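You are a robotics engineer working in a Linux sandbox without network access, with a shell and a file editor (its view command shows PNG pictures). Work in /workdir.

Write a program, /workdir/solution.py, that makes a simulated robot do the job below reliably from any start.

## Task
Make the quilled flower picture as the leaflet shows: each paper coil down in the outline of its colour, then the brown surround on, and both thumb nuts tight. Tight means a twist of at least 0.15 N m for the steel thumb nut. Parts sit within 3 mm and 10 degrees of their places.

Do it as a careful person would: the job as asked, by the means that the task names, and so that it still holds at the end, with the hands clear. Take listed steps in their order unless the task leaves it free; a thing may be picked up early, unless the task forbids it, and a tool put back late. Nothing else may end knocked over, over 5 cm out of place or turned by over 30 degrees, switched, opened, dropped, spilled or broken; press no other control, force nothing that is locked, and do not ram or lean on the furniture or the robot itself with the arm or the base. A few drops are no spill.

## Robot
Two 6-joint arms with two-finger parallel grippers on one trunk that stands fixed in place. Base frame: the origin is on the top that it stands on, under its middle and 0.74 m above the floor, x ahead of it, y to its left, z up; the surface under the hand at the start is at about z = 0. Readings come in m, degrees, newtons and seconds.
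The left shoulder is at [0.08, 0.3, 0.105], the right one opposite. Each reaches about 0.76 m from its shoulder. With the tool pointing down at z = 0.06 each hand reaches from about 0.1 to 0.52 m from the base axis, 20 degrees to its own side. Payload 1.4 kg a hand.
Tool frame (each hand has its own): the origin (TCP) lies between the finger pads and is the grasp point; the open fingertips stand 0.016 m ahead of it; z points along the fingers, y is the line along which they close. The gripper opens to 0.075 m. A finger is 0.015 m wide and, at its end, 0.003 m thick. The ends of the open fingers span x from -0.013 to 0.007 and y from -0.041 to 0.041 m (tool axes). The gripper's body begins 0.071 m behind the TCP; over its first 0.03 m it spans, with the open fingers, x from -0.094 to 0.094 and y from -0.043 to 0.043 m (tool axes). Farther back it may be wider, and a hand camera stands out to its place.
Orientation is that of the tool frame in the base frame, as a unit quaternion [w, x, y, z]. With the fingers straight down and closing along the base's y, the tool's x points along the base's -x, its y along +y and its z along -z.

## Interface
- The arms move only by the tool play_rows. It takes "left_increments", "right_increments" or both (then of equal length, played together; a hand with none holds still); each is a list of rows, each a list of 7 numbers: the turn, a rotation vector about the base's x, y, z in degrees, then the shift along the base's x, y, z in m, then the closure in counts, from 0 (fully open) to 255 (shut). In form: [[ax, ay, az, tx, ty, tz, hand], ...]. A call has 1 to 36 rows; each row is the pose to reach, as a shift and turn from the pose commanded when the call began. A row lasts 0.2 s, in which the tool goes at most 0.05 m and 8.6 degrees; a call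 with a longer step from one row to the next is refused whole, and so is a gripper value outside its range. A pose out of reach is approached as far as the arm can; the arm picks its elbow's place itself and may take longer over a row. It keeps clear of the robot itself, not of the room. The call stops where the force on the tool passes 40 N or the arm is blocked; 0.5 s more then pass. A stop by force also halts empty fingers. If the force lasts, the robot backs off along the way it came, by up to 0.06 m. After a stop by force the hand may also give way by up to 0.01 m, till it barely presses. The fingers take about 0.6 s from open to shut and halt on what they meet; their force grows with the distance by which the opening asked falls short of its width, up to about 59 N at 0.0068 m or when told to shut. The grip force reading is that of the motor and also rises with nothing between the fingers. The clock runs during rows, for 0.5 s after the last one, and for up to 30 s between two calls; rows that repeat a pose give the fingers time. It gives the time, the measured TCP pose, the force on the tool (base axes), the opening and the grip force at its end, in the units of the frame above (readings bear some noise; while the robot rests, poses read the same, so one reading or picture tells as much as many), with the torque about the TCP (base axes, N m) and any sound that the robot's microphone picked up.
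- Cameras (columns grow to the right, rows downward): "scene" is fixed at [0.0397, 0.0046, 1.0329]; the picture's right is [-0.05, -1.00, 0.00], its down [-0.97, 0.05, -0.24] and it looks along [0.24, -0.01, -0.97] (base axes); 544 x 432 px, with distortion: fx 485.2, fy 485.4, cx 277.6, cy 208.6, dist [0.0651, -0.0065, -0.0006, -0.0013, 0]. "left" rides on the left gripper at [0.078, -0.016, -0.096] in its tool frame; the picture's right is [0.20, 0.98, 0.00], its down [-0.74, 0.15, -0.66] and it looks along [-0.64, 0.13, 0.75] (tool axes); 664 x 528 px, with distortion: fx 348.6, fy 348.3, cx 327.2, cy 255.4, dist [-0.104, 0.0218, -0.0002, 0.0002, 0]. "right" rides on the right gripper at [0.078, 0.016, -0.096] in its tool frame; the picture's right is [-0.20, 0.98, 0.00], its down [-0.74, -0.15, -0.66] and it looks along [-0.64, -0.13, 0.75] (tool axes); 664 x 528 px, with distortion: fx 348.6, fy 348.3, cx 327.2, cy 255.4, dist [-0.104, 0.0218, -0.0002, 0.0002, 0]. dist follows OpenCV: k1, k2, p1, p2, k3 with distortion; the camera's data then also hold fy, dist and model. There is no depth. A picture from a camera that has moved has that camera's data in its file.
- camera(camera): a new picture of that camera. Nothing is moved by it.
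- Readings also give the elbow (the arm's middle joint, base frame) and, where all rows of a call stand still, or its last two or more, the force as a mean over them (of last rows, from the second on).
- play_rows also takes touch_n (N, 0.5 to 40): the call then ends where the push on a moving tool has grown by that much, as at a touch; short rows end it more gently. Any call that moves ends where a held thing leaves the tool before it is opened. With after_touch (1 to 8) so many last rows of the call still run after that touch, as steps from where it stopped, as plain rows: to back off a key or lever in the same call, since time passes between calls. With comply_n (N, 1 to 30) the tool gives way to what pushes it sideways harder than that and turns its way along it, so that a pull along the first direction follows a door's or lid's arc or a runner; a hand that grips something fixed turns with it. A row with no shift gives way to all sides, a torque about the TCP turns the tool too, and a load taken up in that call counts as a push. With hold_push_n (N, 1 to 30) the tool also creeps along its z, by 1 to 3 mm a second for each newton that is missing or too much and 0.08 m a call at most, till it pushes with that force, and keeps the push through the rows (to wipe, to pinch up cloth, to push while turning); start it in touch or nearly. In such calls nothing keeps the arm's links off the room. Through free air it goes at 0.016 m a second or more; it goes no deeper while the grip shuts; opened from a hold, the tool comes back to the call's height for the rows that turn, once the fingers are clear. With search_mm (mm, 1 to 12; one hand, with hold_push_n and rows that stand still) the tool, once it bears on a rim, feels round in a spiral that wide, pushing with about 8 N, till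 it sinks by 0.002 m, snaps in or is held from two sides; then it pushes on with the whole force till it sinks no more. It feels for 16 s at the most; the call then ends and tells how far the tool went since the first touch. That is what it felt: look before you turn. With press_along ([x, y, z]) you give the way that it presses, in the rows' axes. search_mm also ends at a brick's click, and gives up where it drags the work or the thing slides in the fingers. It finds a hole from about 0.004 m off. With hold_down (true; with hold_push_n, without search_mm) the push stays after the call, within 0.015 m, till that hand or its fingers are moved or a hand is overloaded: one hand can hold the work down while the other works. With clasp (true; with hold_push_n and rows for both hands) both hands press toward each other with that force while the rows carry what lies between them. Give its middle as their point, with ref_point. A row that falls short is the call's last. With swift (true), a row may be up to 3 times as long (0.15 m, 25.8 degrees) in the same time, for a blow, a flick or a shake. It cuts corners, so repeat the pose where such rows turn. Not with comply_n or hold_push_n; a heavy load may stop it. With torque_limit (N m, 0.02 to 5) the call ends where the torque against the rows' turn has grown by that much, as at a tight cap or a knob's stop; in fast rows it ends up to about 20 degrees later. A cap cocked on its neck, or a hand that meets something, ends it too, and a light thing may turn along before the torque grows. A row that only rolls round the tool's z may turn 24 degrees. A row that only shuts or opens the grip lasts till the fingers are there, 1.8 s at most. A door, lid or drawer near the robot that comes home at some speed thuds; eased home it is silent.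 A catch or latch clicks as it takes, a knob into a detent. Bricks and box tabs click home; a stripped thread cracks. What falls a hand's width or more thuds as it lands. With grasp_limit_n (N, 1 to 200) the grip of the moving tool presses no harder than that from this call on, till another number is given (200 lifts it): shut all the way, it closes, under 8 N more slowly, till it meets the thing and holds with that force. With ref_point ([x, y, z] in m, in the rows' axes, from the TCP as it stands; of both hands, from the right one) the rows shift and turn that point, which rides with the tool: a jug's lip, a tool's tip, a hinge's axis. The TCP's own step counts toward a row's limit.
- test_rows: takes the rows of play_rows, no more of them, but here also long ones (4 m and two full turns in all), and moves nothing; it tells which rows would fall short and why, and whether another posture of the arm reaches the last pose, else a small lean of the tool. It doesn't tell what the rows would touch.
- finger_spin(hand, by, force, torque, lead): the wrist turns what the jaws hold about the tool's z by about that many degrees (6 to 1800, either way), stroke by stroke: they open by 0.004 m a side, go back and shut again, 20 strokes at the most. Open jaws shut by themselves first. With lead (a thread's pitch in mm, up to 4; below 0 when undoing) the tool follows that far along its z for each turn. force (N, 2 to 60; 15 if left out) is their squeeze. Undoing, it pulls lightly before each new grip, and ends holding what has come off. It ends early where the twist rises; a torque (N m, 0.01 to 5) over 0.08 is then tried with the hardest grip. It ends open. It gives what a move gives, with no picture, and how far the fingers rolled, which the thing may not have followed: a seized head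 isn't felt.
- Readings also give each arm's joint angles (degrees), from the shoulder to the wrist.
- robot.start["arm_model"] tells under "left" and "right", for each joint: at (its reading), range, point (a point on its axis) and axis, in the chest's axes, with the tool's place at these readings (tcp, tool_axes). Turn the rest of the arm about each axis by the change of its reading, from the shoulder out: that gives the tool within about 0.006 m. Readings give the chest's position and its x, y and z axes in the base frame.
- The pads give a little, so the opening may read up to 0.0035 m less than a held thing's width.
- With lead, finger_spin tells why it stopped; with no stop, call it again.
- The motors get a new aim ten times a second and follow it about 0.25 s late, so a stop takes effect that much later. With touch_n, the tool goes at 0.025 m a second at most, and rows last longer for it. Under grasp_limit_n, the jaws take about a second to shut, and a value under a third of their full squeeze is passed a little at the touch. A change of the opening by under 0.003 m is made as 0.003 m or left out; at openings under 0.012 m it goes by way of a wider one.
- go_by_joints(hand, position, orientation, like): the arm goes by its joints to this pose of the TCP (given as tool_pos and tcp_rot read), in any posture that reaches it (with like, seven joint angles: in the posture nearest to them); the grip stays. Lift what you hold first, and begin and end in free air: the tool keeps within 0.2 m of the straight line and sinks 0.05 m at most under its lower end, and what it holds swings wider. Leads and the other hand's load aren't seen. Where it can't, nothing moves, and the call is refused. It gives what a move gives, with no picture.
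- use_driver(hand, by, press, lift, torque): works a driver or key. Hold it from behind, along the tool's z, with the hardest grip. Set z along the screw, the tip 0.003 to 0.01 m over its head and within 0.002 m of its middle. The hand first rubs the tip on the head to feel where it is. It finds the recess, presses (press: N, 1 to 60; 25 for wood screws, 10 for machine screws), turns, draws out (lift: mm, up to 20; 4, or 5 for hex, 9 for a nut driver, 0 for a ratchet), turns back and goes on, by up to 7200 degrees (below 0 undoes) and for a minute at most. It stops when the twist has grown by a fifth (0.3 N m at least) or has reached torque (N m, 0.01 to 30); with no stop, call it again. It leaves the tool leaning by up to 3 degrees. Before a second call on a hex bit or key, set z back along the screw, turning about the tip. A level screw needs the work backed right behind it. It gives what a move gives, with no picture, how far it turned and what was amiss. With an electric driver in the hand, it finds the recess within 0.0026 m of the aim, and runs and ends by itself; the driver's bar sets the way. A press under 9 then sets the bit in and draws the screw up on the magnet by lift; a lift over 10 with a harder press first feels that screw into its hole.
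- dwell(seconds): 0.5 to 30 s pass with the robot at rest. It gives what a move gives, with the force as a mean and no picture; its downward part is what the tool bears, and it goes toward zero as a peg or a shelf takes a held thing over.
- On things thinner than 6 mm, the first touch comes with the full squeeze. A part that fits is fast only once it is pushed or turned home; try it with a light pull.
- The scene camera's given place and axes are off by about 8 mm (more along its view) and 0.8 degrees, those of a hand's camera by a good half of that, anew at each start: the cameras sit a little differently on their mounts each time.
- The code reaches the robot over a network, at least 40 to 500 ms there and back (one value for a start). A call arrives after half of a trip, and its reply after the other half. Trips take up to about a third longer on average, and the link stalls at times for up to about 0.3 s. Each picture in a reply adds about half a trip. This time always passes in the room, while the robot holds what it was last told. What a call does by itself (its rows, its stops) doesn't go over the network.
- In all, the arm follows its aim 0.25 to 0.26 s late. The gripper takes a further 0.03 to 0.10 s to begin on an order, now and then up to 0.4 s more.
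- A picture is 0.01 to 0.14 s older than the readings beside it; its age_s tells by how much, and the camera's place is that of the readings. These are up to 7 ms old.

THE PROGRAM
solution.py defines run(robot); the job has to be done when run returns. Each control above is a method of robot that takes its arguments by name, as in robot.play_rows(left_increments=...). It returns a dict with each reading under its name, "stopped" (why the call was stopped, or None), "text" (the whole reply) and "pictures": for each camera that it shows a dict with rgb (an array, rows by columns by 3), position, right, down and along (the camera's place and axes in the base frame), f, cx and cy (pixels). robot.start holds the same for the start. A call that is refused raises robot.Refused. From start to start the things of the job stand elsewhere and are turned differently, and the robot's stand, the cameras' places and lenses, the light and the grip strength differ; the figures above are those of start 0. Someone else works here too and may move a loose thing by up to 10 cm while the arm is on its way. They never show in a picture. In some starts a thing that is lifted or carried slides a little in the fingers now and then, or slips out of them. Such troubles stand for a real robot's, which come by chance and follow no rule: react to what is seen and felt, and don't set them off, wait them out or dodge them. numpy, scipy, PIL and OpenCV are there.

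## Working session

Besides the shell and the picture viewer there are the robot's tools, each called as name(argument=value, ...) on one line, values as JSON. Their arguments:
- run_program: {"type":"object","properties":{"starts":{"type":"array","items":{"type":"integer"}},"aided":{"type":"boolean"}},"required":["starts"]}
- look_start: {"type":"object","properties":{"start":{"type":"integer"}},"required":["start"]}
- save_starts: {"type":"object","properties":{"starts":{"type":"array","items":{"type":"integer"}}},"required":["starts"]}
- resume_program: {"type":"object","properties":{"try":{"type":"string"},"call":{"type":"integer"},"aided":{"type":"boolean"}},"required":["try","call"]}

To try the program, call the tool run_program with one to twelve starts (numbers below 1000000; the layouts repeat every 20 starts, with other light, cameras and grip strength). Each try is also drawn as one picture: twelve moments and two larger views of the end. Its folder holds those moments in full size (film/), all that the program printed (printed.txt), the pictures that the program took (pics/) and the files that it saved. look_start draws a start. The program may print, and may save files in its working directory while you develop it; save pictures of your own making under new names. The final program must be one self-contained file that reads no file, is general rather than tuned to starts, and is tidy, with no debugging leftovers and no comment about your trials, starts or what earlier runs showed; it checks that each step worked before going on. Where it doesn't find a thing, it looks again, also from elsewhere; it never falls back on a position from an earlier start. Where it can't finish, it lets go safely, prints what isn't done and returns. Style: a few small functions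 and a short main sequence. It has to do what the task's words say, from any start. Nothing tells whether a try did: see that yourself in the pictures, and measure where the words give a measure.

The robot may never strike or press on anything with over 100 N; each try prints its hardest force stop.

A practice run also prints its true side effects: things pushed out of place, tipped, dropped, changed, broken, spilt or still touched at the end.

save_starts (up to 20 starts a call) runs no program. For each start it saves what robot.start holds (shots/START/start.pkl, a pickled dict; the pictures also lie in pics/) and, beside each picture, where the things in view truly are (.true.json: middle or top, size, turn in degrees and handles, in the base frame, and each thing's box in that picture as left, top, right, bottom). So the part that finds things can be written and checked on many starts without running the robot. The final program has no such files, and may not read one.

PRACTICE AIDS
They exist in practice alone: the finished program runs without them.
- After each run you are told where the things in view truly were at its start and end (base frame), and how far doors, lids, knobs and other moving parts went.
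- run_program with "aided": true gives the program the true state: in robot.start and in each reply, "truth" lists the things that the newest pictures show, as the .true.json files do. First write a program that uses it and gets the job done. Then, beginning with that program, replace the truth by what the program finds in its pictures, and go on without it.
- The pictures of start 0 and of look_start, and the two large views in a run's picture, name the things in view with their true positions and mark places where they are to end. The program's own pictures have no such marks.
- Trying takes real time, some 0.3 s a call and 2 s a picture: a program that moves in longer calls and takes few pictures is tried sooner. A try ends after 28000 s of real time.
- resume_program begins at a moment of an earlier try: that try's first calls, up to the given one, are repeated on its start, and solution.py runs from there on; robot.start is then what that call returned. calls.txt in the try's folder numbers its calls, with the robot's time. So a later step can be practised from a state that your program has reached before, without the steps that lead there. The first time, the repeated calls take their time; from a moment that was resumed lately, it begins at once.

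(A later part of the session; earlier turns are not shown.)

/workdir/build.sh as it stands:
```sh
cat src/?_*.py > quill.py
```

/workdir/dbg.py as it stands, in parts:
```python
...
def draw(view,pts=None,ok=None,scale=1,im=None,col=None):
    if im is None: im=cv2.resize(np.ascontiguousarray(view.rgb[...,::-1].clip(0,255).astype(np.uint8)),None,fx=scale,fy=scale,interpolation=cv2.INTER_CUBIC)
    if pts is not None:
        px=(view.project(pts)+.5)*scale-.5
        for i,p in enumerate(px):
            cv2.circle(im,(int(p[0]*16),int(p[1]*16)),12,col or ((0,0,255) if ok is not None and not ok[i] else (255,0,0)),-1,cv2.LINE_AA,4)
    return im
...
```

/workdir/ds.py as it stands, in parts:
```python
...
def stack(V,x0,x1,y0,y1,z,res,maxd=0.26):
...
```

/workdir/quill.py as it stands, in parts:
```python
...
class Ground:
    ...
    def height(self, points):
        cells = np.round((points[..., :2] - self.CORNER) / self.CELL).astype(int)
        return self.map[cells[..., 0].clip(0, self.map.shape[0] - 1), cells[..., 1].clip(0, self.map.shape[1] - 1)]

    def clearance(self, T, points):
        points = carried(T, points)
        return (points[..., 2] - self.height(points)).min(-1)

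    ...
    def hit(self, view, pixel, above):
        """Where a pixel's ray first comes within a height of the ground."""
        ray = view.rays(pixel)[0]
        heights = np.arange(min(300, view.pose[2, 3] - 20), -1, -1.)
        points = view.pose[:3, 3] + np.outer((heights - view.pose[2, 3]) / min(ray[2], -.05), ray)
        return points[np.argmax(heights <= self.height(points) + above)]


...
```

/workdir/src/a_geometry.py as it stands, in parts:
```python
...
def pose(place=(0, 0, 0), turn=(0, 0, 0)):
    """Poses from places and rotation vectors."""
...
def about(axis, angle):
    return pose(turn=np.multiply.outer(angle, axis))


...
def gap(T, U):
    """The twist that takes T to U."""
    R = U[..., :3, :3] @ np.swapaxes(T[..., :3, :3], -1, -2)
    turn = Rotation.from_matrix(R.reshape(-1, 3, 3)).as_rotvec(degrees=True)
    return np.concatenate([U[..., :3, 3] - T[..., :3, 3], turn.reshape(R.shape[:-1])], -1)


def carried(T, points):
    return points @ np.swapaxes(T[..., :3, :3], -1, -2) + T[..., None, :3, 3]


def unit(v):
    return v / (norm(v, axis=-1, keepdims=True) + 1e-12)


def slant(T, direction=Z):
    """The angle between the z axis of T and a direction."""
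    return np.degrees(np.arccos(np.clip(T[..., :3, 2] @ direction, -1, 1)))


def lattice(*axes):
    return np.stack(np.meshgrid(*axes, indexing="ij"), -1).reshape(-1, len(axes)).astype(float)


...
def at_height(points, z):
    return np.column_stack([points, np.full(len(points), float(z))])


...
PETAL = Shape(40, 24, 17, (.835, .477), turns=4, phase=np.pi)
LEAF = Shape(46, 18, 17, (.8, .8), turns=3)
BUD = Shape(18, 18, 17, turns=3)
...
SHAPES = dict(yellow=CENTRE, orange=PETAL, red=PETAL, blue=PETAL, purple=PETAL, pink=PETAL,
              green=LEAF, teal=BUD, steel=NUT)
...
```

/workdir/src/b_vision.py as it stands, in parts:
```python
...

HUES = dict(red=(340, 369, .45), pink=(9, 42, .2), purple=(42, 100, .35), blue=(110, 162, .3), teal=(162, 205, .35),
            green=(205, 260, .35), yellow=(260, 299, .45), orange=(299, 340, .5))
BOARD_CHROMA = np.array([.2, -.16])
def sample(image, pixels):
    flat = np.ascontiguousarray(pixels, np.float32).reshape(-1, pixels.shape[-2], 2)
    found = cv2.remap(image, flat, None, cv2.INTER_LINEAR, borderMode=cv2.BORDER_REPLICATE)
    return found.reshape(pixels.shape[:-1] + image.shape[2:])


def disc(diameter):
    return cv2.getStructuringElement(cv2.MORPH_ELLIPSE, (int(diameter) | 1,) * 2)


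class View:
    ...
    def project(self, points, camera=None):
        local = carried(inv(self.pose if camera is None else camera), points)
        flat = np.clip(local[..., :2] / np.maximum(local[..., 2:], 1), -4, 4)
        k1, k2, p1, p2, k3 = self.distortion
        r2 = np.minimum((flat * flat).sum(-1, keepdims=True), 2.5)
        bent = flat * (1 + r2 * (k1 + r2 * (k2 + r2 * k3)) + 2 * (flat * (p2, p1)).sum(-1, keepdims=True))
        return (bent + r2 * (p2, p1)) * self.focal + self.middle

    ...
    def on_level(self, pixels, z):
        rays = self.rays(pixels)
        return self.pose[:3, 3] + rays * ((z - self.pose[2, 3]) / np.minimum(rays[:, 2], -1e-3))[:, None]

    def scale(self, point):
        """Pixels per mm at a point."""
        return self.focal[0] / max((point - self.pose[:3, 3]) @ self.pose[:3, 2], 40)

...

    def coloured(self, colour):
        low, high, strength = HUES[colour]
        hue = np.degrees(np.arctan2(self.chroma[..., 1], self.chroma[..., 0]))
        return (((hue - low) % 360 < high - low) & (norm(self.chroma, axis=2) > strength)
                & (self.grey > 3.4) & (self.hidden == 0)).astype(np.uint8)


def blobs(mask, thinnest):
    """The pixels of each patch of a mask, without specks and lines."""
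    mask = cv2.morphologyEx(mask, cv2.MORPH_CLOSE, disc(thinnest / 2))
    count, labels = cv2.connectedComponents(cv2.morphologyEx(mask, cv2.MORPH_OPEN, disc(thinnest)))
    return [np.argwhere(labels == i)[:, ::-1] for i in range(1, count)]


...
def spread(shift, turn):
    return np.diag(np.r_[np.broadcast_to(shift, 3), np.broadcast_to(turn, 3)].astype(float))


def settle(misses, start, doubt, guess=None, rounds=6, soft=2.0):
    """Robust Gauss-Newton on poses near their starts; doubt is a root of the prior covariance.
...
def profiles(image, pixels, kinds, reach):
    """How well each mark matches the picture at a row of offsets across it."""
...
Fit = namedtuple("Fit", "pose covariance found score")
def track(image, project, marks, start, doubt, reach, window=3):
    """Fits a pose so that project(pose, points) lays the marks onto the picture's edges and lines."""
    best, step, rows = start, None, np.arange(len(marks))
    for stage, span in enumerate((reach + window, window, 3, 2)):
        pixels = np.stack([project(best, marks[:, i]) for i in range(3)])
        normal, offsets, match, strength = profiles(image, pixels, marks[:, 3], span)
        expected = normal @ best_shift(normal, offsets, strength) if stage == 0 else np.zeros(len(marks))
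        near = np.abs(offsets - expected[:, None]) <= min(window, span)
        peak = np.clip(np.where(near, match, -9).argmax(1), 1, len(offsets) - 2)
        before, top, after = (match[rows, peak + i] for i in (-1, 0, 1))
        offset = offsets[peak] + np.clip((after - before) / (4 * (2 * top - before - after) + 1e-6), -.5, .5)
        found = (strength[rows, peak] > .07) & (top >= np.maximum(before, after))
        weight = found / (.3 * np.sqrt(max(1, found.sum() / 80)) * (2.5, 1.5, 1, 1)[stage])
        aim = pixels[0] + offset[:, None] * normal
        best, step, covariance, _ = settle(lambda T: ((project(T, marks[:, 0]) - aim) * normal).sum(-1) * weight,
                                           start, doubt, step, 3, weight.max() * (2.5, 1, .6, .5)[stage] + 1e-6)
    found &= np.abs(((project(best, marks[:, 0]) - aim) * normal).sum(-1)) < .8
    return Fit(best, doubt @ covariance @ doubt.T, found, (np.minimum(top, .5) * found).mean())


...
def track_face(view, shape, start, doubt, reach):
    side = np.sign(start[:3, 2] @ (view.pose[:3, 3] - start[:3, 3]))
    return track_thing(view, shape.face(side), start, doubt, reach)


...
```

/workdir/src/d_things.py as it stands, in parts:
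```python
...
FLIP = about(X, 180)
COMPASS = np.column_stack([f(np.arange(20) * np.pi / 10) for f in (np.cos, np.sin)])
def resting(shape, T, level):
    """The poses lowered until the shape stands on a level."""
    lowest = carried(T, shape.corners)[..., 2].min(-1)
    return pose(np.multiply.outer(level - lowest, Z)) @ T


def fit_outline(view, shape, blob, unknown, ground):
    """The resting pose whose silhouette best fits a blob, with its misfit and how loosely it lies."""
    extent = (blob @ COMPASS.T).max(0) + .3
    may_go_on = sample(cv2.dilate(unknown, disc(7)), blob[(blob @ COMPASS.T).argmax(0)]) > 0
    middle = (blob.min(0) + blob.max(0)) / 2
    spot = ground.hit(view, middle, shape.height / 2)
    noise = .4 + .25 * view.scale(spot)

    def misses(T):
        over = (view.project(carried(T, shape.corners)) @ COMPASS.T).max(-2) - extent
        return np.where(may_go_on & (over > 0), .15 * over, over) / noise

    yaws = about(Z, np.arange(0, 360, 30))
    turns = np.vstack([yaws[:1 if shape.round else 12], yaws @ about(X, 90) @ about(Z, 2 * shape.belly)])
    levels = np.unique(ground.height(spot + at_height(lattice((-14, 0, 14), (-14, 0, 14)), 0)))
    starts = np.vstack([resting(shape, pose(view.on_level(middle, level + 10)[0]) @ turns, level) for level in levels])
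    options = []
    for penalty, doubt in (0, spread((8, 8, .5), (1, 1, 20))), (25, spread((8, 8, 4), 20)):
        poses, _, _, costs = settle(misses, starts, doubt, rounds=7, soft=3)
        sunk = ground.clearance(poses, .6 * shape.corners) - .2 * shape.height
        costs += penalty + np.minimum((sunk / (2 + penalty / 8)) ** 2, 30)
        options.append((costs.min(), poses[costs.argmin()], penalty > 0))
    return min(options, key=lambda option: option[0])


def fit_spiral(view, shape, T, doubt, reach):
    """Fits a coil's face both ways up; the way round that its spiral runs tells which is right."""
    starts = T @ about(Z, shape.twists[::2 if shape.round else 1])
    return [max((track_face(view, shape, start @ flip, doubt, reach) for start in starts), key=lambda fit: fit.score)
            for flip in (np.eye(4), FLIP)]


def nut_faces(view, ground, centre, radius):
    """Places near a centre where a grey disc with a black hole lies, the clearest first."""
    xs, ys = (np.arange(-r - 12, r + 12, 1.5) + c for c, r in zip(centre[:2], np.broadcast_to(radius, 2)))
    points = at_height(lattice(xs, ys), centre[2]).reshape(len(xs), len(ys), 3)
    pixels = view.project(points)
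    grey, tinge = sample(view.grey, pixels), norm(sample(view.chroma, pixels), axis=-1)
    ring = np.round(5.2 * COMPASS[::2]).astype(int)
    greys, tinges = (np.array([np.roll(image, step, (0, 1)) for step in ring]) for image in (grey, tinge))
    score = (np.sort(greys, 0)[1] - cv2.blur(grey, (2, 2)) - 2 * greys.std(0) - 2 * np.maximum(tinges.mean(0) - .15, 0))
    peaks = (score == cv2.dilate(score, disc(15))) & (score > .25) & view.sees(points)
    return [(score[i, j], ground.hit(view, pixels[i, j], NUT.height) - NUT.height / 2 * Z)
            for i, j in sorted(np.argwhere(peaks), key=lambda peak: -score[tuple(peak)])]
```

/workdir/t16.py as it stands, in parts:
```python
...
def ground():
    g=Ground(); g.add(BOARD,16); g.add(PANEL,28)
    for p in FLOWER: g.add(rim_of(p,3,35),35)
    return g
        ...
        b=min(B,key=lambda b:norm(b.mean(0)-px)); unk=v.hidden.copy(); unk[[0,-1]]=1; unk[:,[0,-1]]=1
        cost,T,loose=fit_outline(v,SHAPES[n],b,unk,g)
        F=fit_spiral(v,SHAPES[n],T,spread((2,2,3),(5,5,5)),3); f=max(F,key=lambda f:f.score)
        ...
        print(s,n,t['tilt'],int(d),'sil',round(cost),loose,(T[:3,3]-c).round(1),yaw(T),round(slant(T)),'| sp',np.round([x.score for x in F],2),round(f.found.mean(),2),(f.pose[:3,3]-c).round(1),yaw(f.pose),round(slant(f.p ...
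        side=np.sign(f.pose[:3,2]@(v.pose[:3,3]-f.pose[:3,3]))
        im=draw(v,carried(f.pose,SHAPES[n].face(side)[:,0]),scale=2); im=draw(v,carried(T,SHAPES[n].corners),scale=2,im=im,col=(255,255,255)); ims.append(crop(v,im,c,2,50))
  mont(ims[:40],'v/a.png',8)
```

View /workdir/v/a.png

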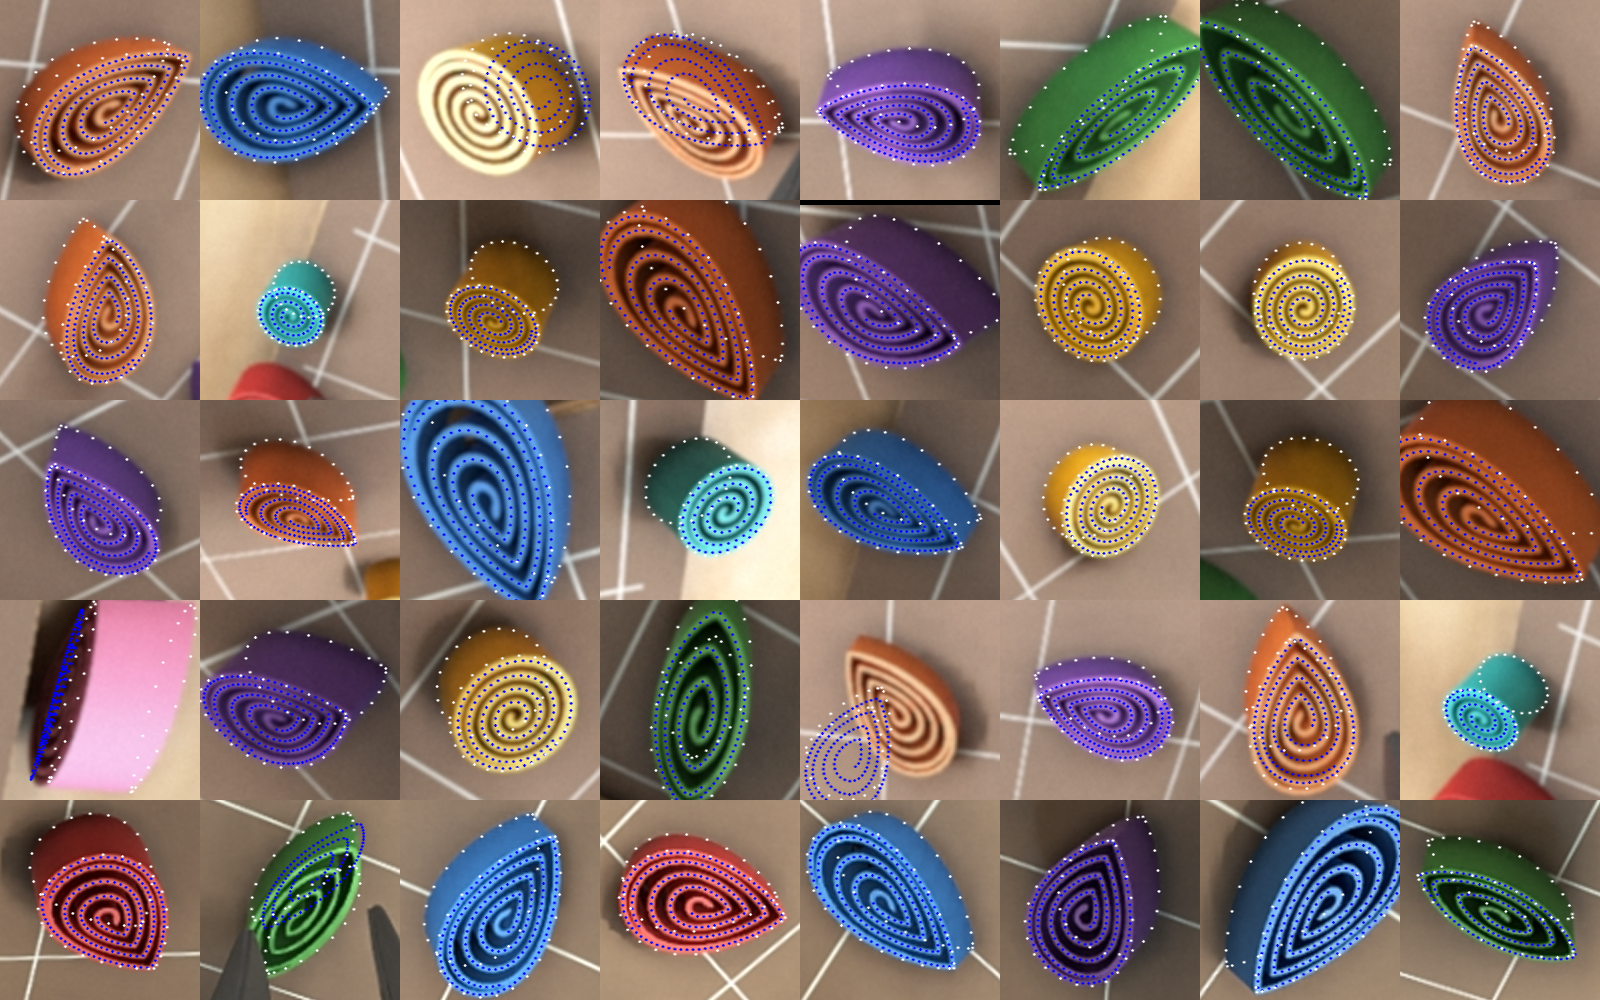

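```bash
cd /workdir && python3 - <<'E'
s=open('src/a_geometry.py').read()
s=s.replace("(.8, .8)","(.58, .58)"); open('src/a_geometry.py','w').write(s)
s=open('src/b_vision.py').read()
s=s.replace('''    found &= np.abs(((project(best, marks[:, 0]) - aim) * normal).sum(-1)) < .8
    return Fit(best, doubt @ covariance @ doubt.T, found, (np.minimum(top, .5) * found).mean())''','''    pixels = np.stack([project(best, marks[:, i]) for i in range(3)])
    found &= np.abs(((pixels[0] - aim) * normal).sum(-1)) < .8
    match = profiles(image, pixels, marks[:, 3], 0)[2]
    return Fit(best, doubt @ covariance @ doubt.T, found, np.tanh(match / .25).mean())''')
s=s.replace("mask = cv2.morphologyEx(mask, cv2.MORPH_CLOSE, disc(thinnest / 2))","mask = cv2.morphologyEx(mask, cv2.MORPH_CLOSE, disc(thinnest))")
s=s.replace('''    def coloured(self, colour):
        low, high, strength = HUES[colour]
        hue = np.degrees(np.arctan2(self.chroma[..., 1], self.chroma[..., 0]))
        return (((hue - low) % 360 < high - low) & (norm(self.chroma, axis=2) > strength)
                & (self.grey > 3.4) & (self.hidden == 0)).astype(np.uint8)''','''    def coloured(self, colour):
        low, high, least = HUES[colour]
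        strength, hue = cv2.cartToPolar(*cv2.split(self.chroma), angleInDegrees=True)
        least = np.interp(self.grey, (3.4, 4.5, 5.2), (least + .3, least, least * .8))
        return (((hue - low) % 360 < high - low) & (strength > least) & (self.hidden == 0)).astype(np.uint8)''')
s=s.replace("pink=(9, 42, .2), purple=(42, 100, .35)","pink=(8, 45, .16), purple=(41, 100, .35)").replace("yellow=(260, 299, .45), orange=(299, 340, .5)","yellow=(260, 303, .42), orange=(297, 340, .48)")
open('src/b_vision.py','w').write(s)
s=open('src/d_things.py').read()
a=s.index('def fit_outline'); b=s.index('def nut_faces')
s=s[:a]+'''def fit_outline(view, shape, blob, unknown, ground):
    """Distinct resting poses whose silhouettes fit a blob, each with its misfit and doubt, the best first."""
    extent = (blob @ COMPASS.T).max(0) + .3
    may_go_on = sample(cv2.dilate(unknown, disc(7)), blob[(blob @ COMPASS.T).argmax(0)]) > 0
    middle = (blob.min(0) + blob.max(0)) / 2
    spot = ground.hit(view, middle, shape.height / 2)
    noise = .4 + .25 * view.scale(spot)

    def misses(T):
        over = (view.project(carried(T, shape.corners)) @ COMPASS.T).max(-2) - extent
        return over * np.where(over > 0, np.where(may_go_on, .15, .6), 1) / noise

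    yaws = about(Z, np.arange(0, 360, 30))
    turns = np.vstack([yaws[:1 if shape.round else 12], yaws @ about(X, 90) @ about(Z, 2 * shape.belly)])
    levels = np.unique(ground.height(spot + at_height(lattice((-14, 0, 14), (-14, 0, 14)), 0)))
    starts = np.vstack([resting(shape, pose(view.on_level(middle, level + 10)[0]) @ turns, level) for level in levels])
    options = []
    for penalty, sink, lean in ((0, .3, .7), (30, 4, 20))[:len(levels)]:
        poses, _, _, costs = settle(misses, starts, spread((8, 8, sink), (lean, lean, 20)), rounds=7, soft=3)
        sunk = ground.clearance(poses, .6 * shape.corners) - .2 * shape.height
        costs += penalty + np.minimum((sunk / (2 + sink)) ** 2, 30)
        for _ in range(3):
            best = poses[costs.argmin()]
            options.append((costs.min(), best, spread((1, 1, sink), (lean / 2, lean / 2, 3))))
            costs[norm(carried(poses, shape.corners)[:, :, None] - carried(best, shape.corners), axis=3)
                  .min(2).max(1) < 2.5] = np.inf
    return sorted((option for option in options if option[0] < np.inf), key=lambda option: option[0])


def fit_spiral(view, shape, T, doubt, reach):
    """Fits a coil's face both ways up, as given and flipped; the way its spiral runs tells which is right."""
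    starts = T @ about(Z, shape.twists[::2 if shape.round else 1])
    return [max((track_face(view, shape, start @ flip, doubt, reach) for start in starts), key=lambda fit: fit.score)
            for flip in (np.eye(4), FLIP)]


def fit_coil(view, shape, blob, unknown, ground, top=Z):
    """A blob's best pose and its misfit; where the spiral doesn't tell, the upper face is the one nearer to top."""
    options, judged = fit_outline(view, shape, blob, unknown, ground), []
    for cost, T, doubt in options:
        T = T if T[:3, 2] @ top > 0 else T @ FLIP
        if view.scale(T[:3, 3]) > 1 and cost < options[0][0] + 100:
            facing = np.clip((abs(T[:3, 2] @ unit(view.pose[:3, 3] - T[:3, 3])) - .2) / .3, 0, 1)
            given, flipped = fit_spiral(view, shape, T, doubt, 2.5)
            fit = flipped if flipped.score > max(given.score + .1, .3) else given
            cost -= 250 * facing * (fit.score - .3)
            T = fit.pose if fit.score > .3 else T
            DEBUG.append((round(given.score, 2), round(flipped.score, 2)))
        judged.append((cost, T))
    return min(judged, key=lambda option: option[0])


DEBUG = []
'''+s[b:]
open('src/d_things.py','w').write(s)
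s=open('t16.py').read()
a=s.index('        cost,T,loose'); b=s.index('        side=np.sign')
s=s[:a]+'''        DEBUG.clear(); cost,T=fit_coil(v,SHAPES[n],b,unk,g,np.array([.1,.1,1])); F=fit_spiral(v,SHAPES[n],T,spread((3,3,3),5),1)[0]
        yaw=lambda T:round((np.degrees(np.arctan2(T[1,0],T[0,0]))-t['yaw']+180)%360-180)
        e=T[:3,3]-c+(.35,.4,.5); R.append((n,e,DEBUG[0],gap(T,F.pose),(F.pose[:3,3]-T[:3,3])@unit(T[:3,3]-v.pose[:3,3])))
        if norm(e)<1.3 and slant(T)<3 and t['tilt']==0 and (SHAPES[n].round or abs((yaw(T)+90)%180-90)<3) and DEBUG[0][0]-DEBUG[0][1]>.2: continue
        print(s,n,t['tilt'],int(d),round(cost),e.round(1),yaw(T),round(slant(T)),[(float(a),float(b)) for a,b in DEBUG],round(time.time()-t0,2))
'''+s[b:].replace('f.pose','T').replace("im=draw(v,carried(T,SHAPES[n].corners),scale=2,im=im,col=(255,255,255));","im=draw(v,carried(T,SHAPES[n].corners),scale=2,im=im,col=(255,255,255)); cv2.polylines(im,[cv2.convexHull(b.astype(np.int32))*2],True,(0,0,0));")
s=s.replace('  ims=[]','  ims=[]; R=[]')+'''  for n in dict.fromkeys(names):
    Q=[r for r in R if r[0]==n]; print(n,len(Q),'score',np.median([r[2] for r in Q],0),'depth',np.median([r[4] for r in Q]).round(2),np.std([r[4] for r in Q]).round(2),'tilt',np.median([norm(r[3][3:5]) for r in Q]).round(1))
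'''
open('t16.py','w').write(s)
E
sh build.sh; python3 t16.py
```

```text
0 yellow 0 181 -92 [-0.3 -0.1 -0. ] 8 1 [(0.08, 0.08), (0.9, 0.52), (0.07, 0.05)] 0.23
0 yellow 0 179 -90 [-0.2 -0.3  0.5] 13 0 [(0.05, 0.03), (0.75, 0.46), (0.08, 0.09)] 0.22
0 orange 0 211 -59 [-0.1 -0.2  0.1] 1 0 [(0.56, 0.37), (0.56, 0.45), (0.14, 0.1)] 0.06
0 yellow 0 170 -95 [-0.4 -0.5  0.6] 20 1 [(0.09, 0.04), (0.79, 0.48), (0.07, 0.07)] 0.22
0 pink 90 177 65 [-1.6 -0.3  0.6] 8 90 [(0.06, 0.02), (-0.02, -0.01), (-0.01, -0.04)] 0.06
9 pink 0 185 -66 [-0.   0.6 -0.5] 0 0 [(-0.01, 0.04), (0.99, 0.65), (0.11, 0.23)] 0.06
9 red 90 199 18 [-0.5 -0.7  0.5] 1 90 [(0.0, -0.03), (-0.02, -0.01), (0.07, 0.08)] 0.06
9 red 90 202 12 [-0.8 -0.8  0.6] 1 90 [(-0.48, -0.13), (0.0, 0.01)] 0.06
12 pink 0 214 23 [-0.9  0.7 -0.4] 0 0 [(0.06, 0.03), (0.91, 0.37), (0.18, 0.24)] 0.07
yellow 9 score [0.91 0.52] depth -0.73 2.12 tilt 1.4
red 7 score [0.95 0.37] depth -0.02 1.23 tilt 2.0
orange 11 score [0.9  0.35] depth 0.07 1.3 tilt 1.5
pink 11 score [0.99 0.39] depth -0.56 1.87 tilt 2.5
purple 13 score [0.87 0.4 ] depth 1.08 1.64 tilt 1.6
blue 13 score [0.96 0.38] depth 0.06 1.6 tilt 2.4
green 22 score [0.92 0.57] depth -1.35 2.81 tilt 4.6
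teal 6 score [0.83 0.52] depth 0.21 2.09 tilt 1.1
```

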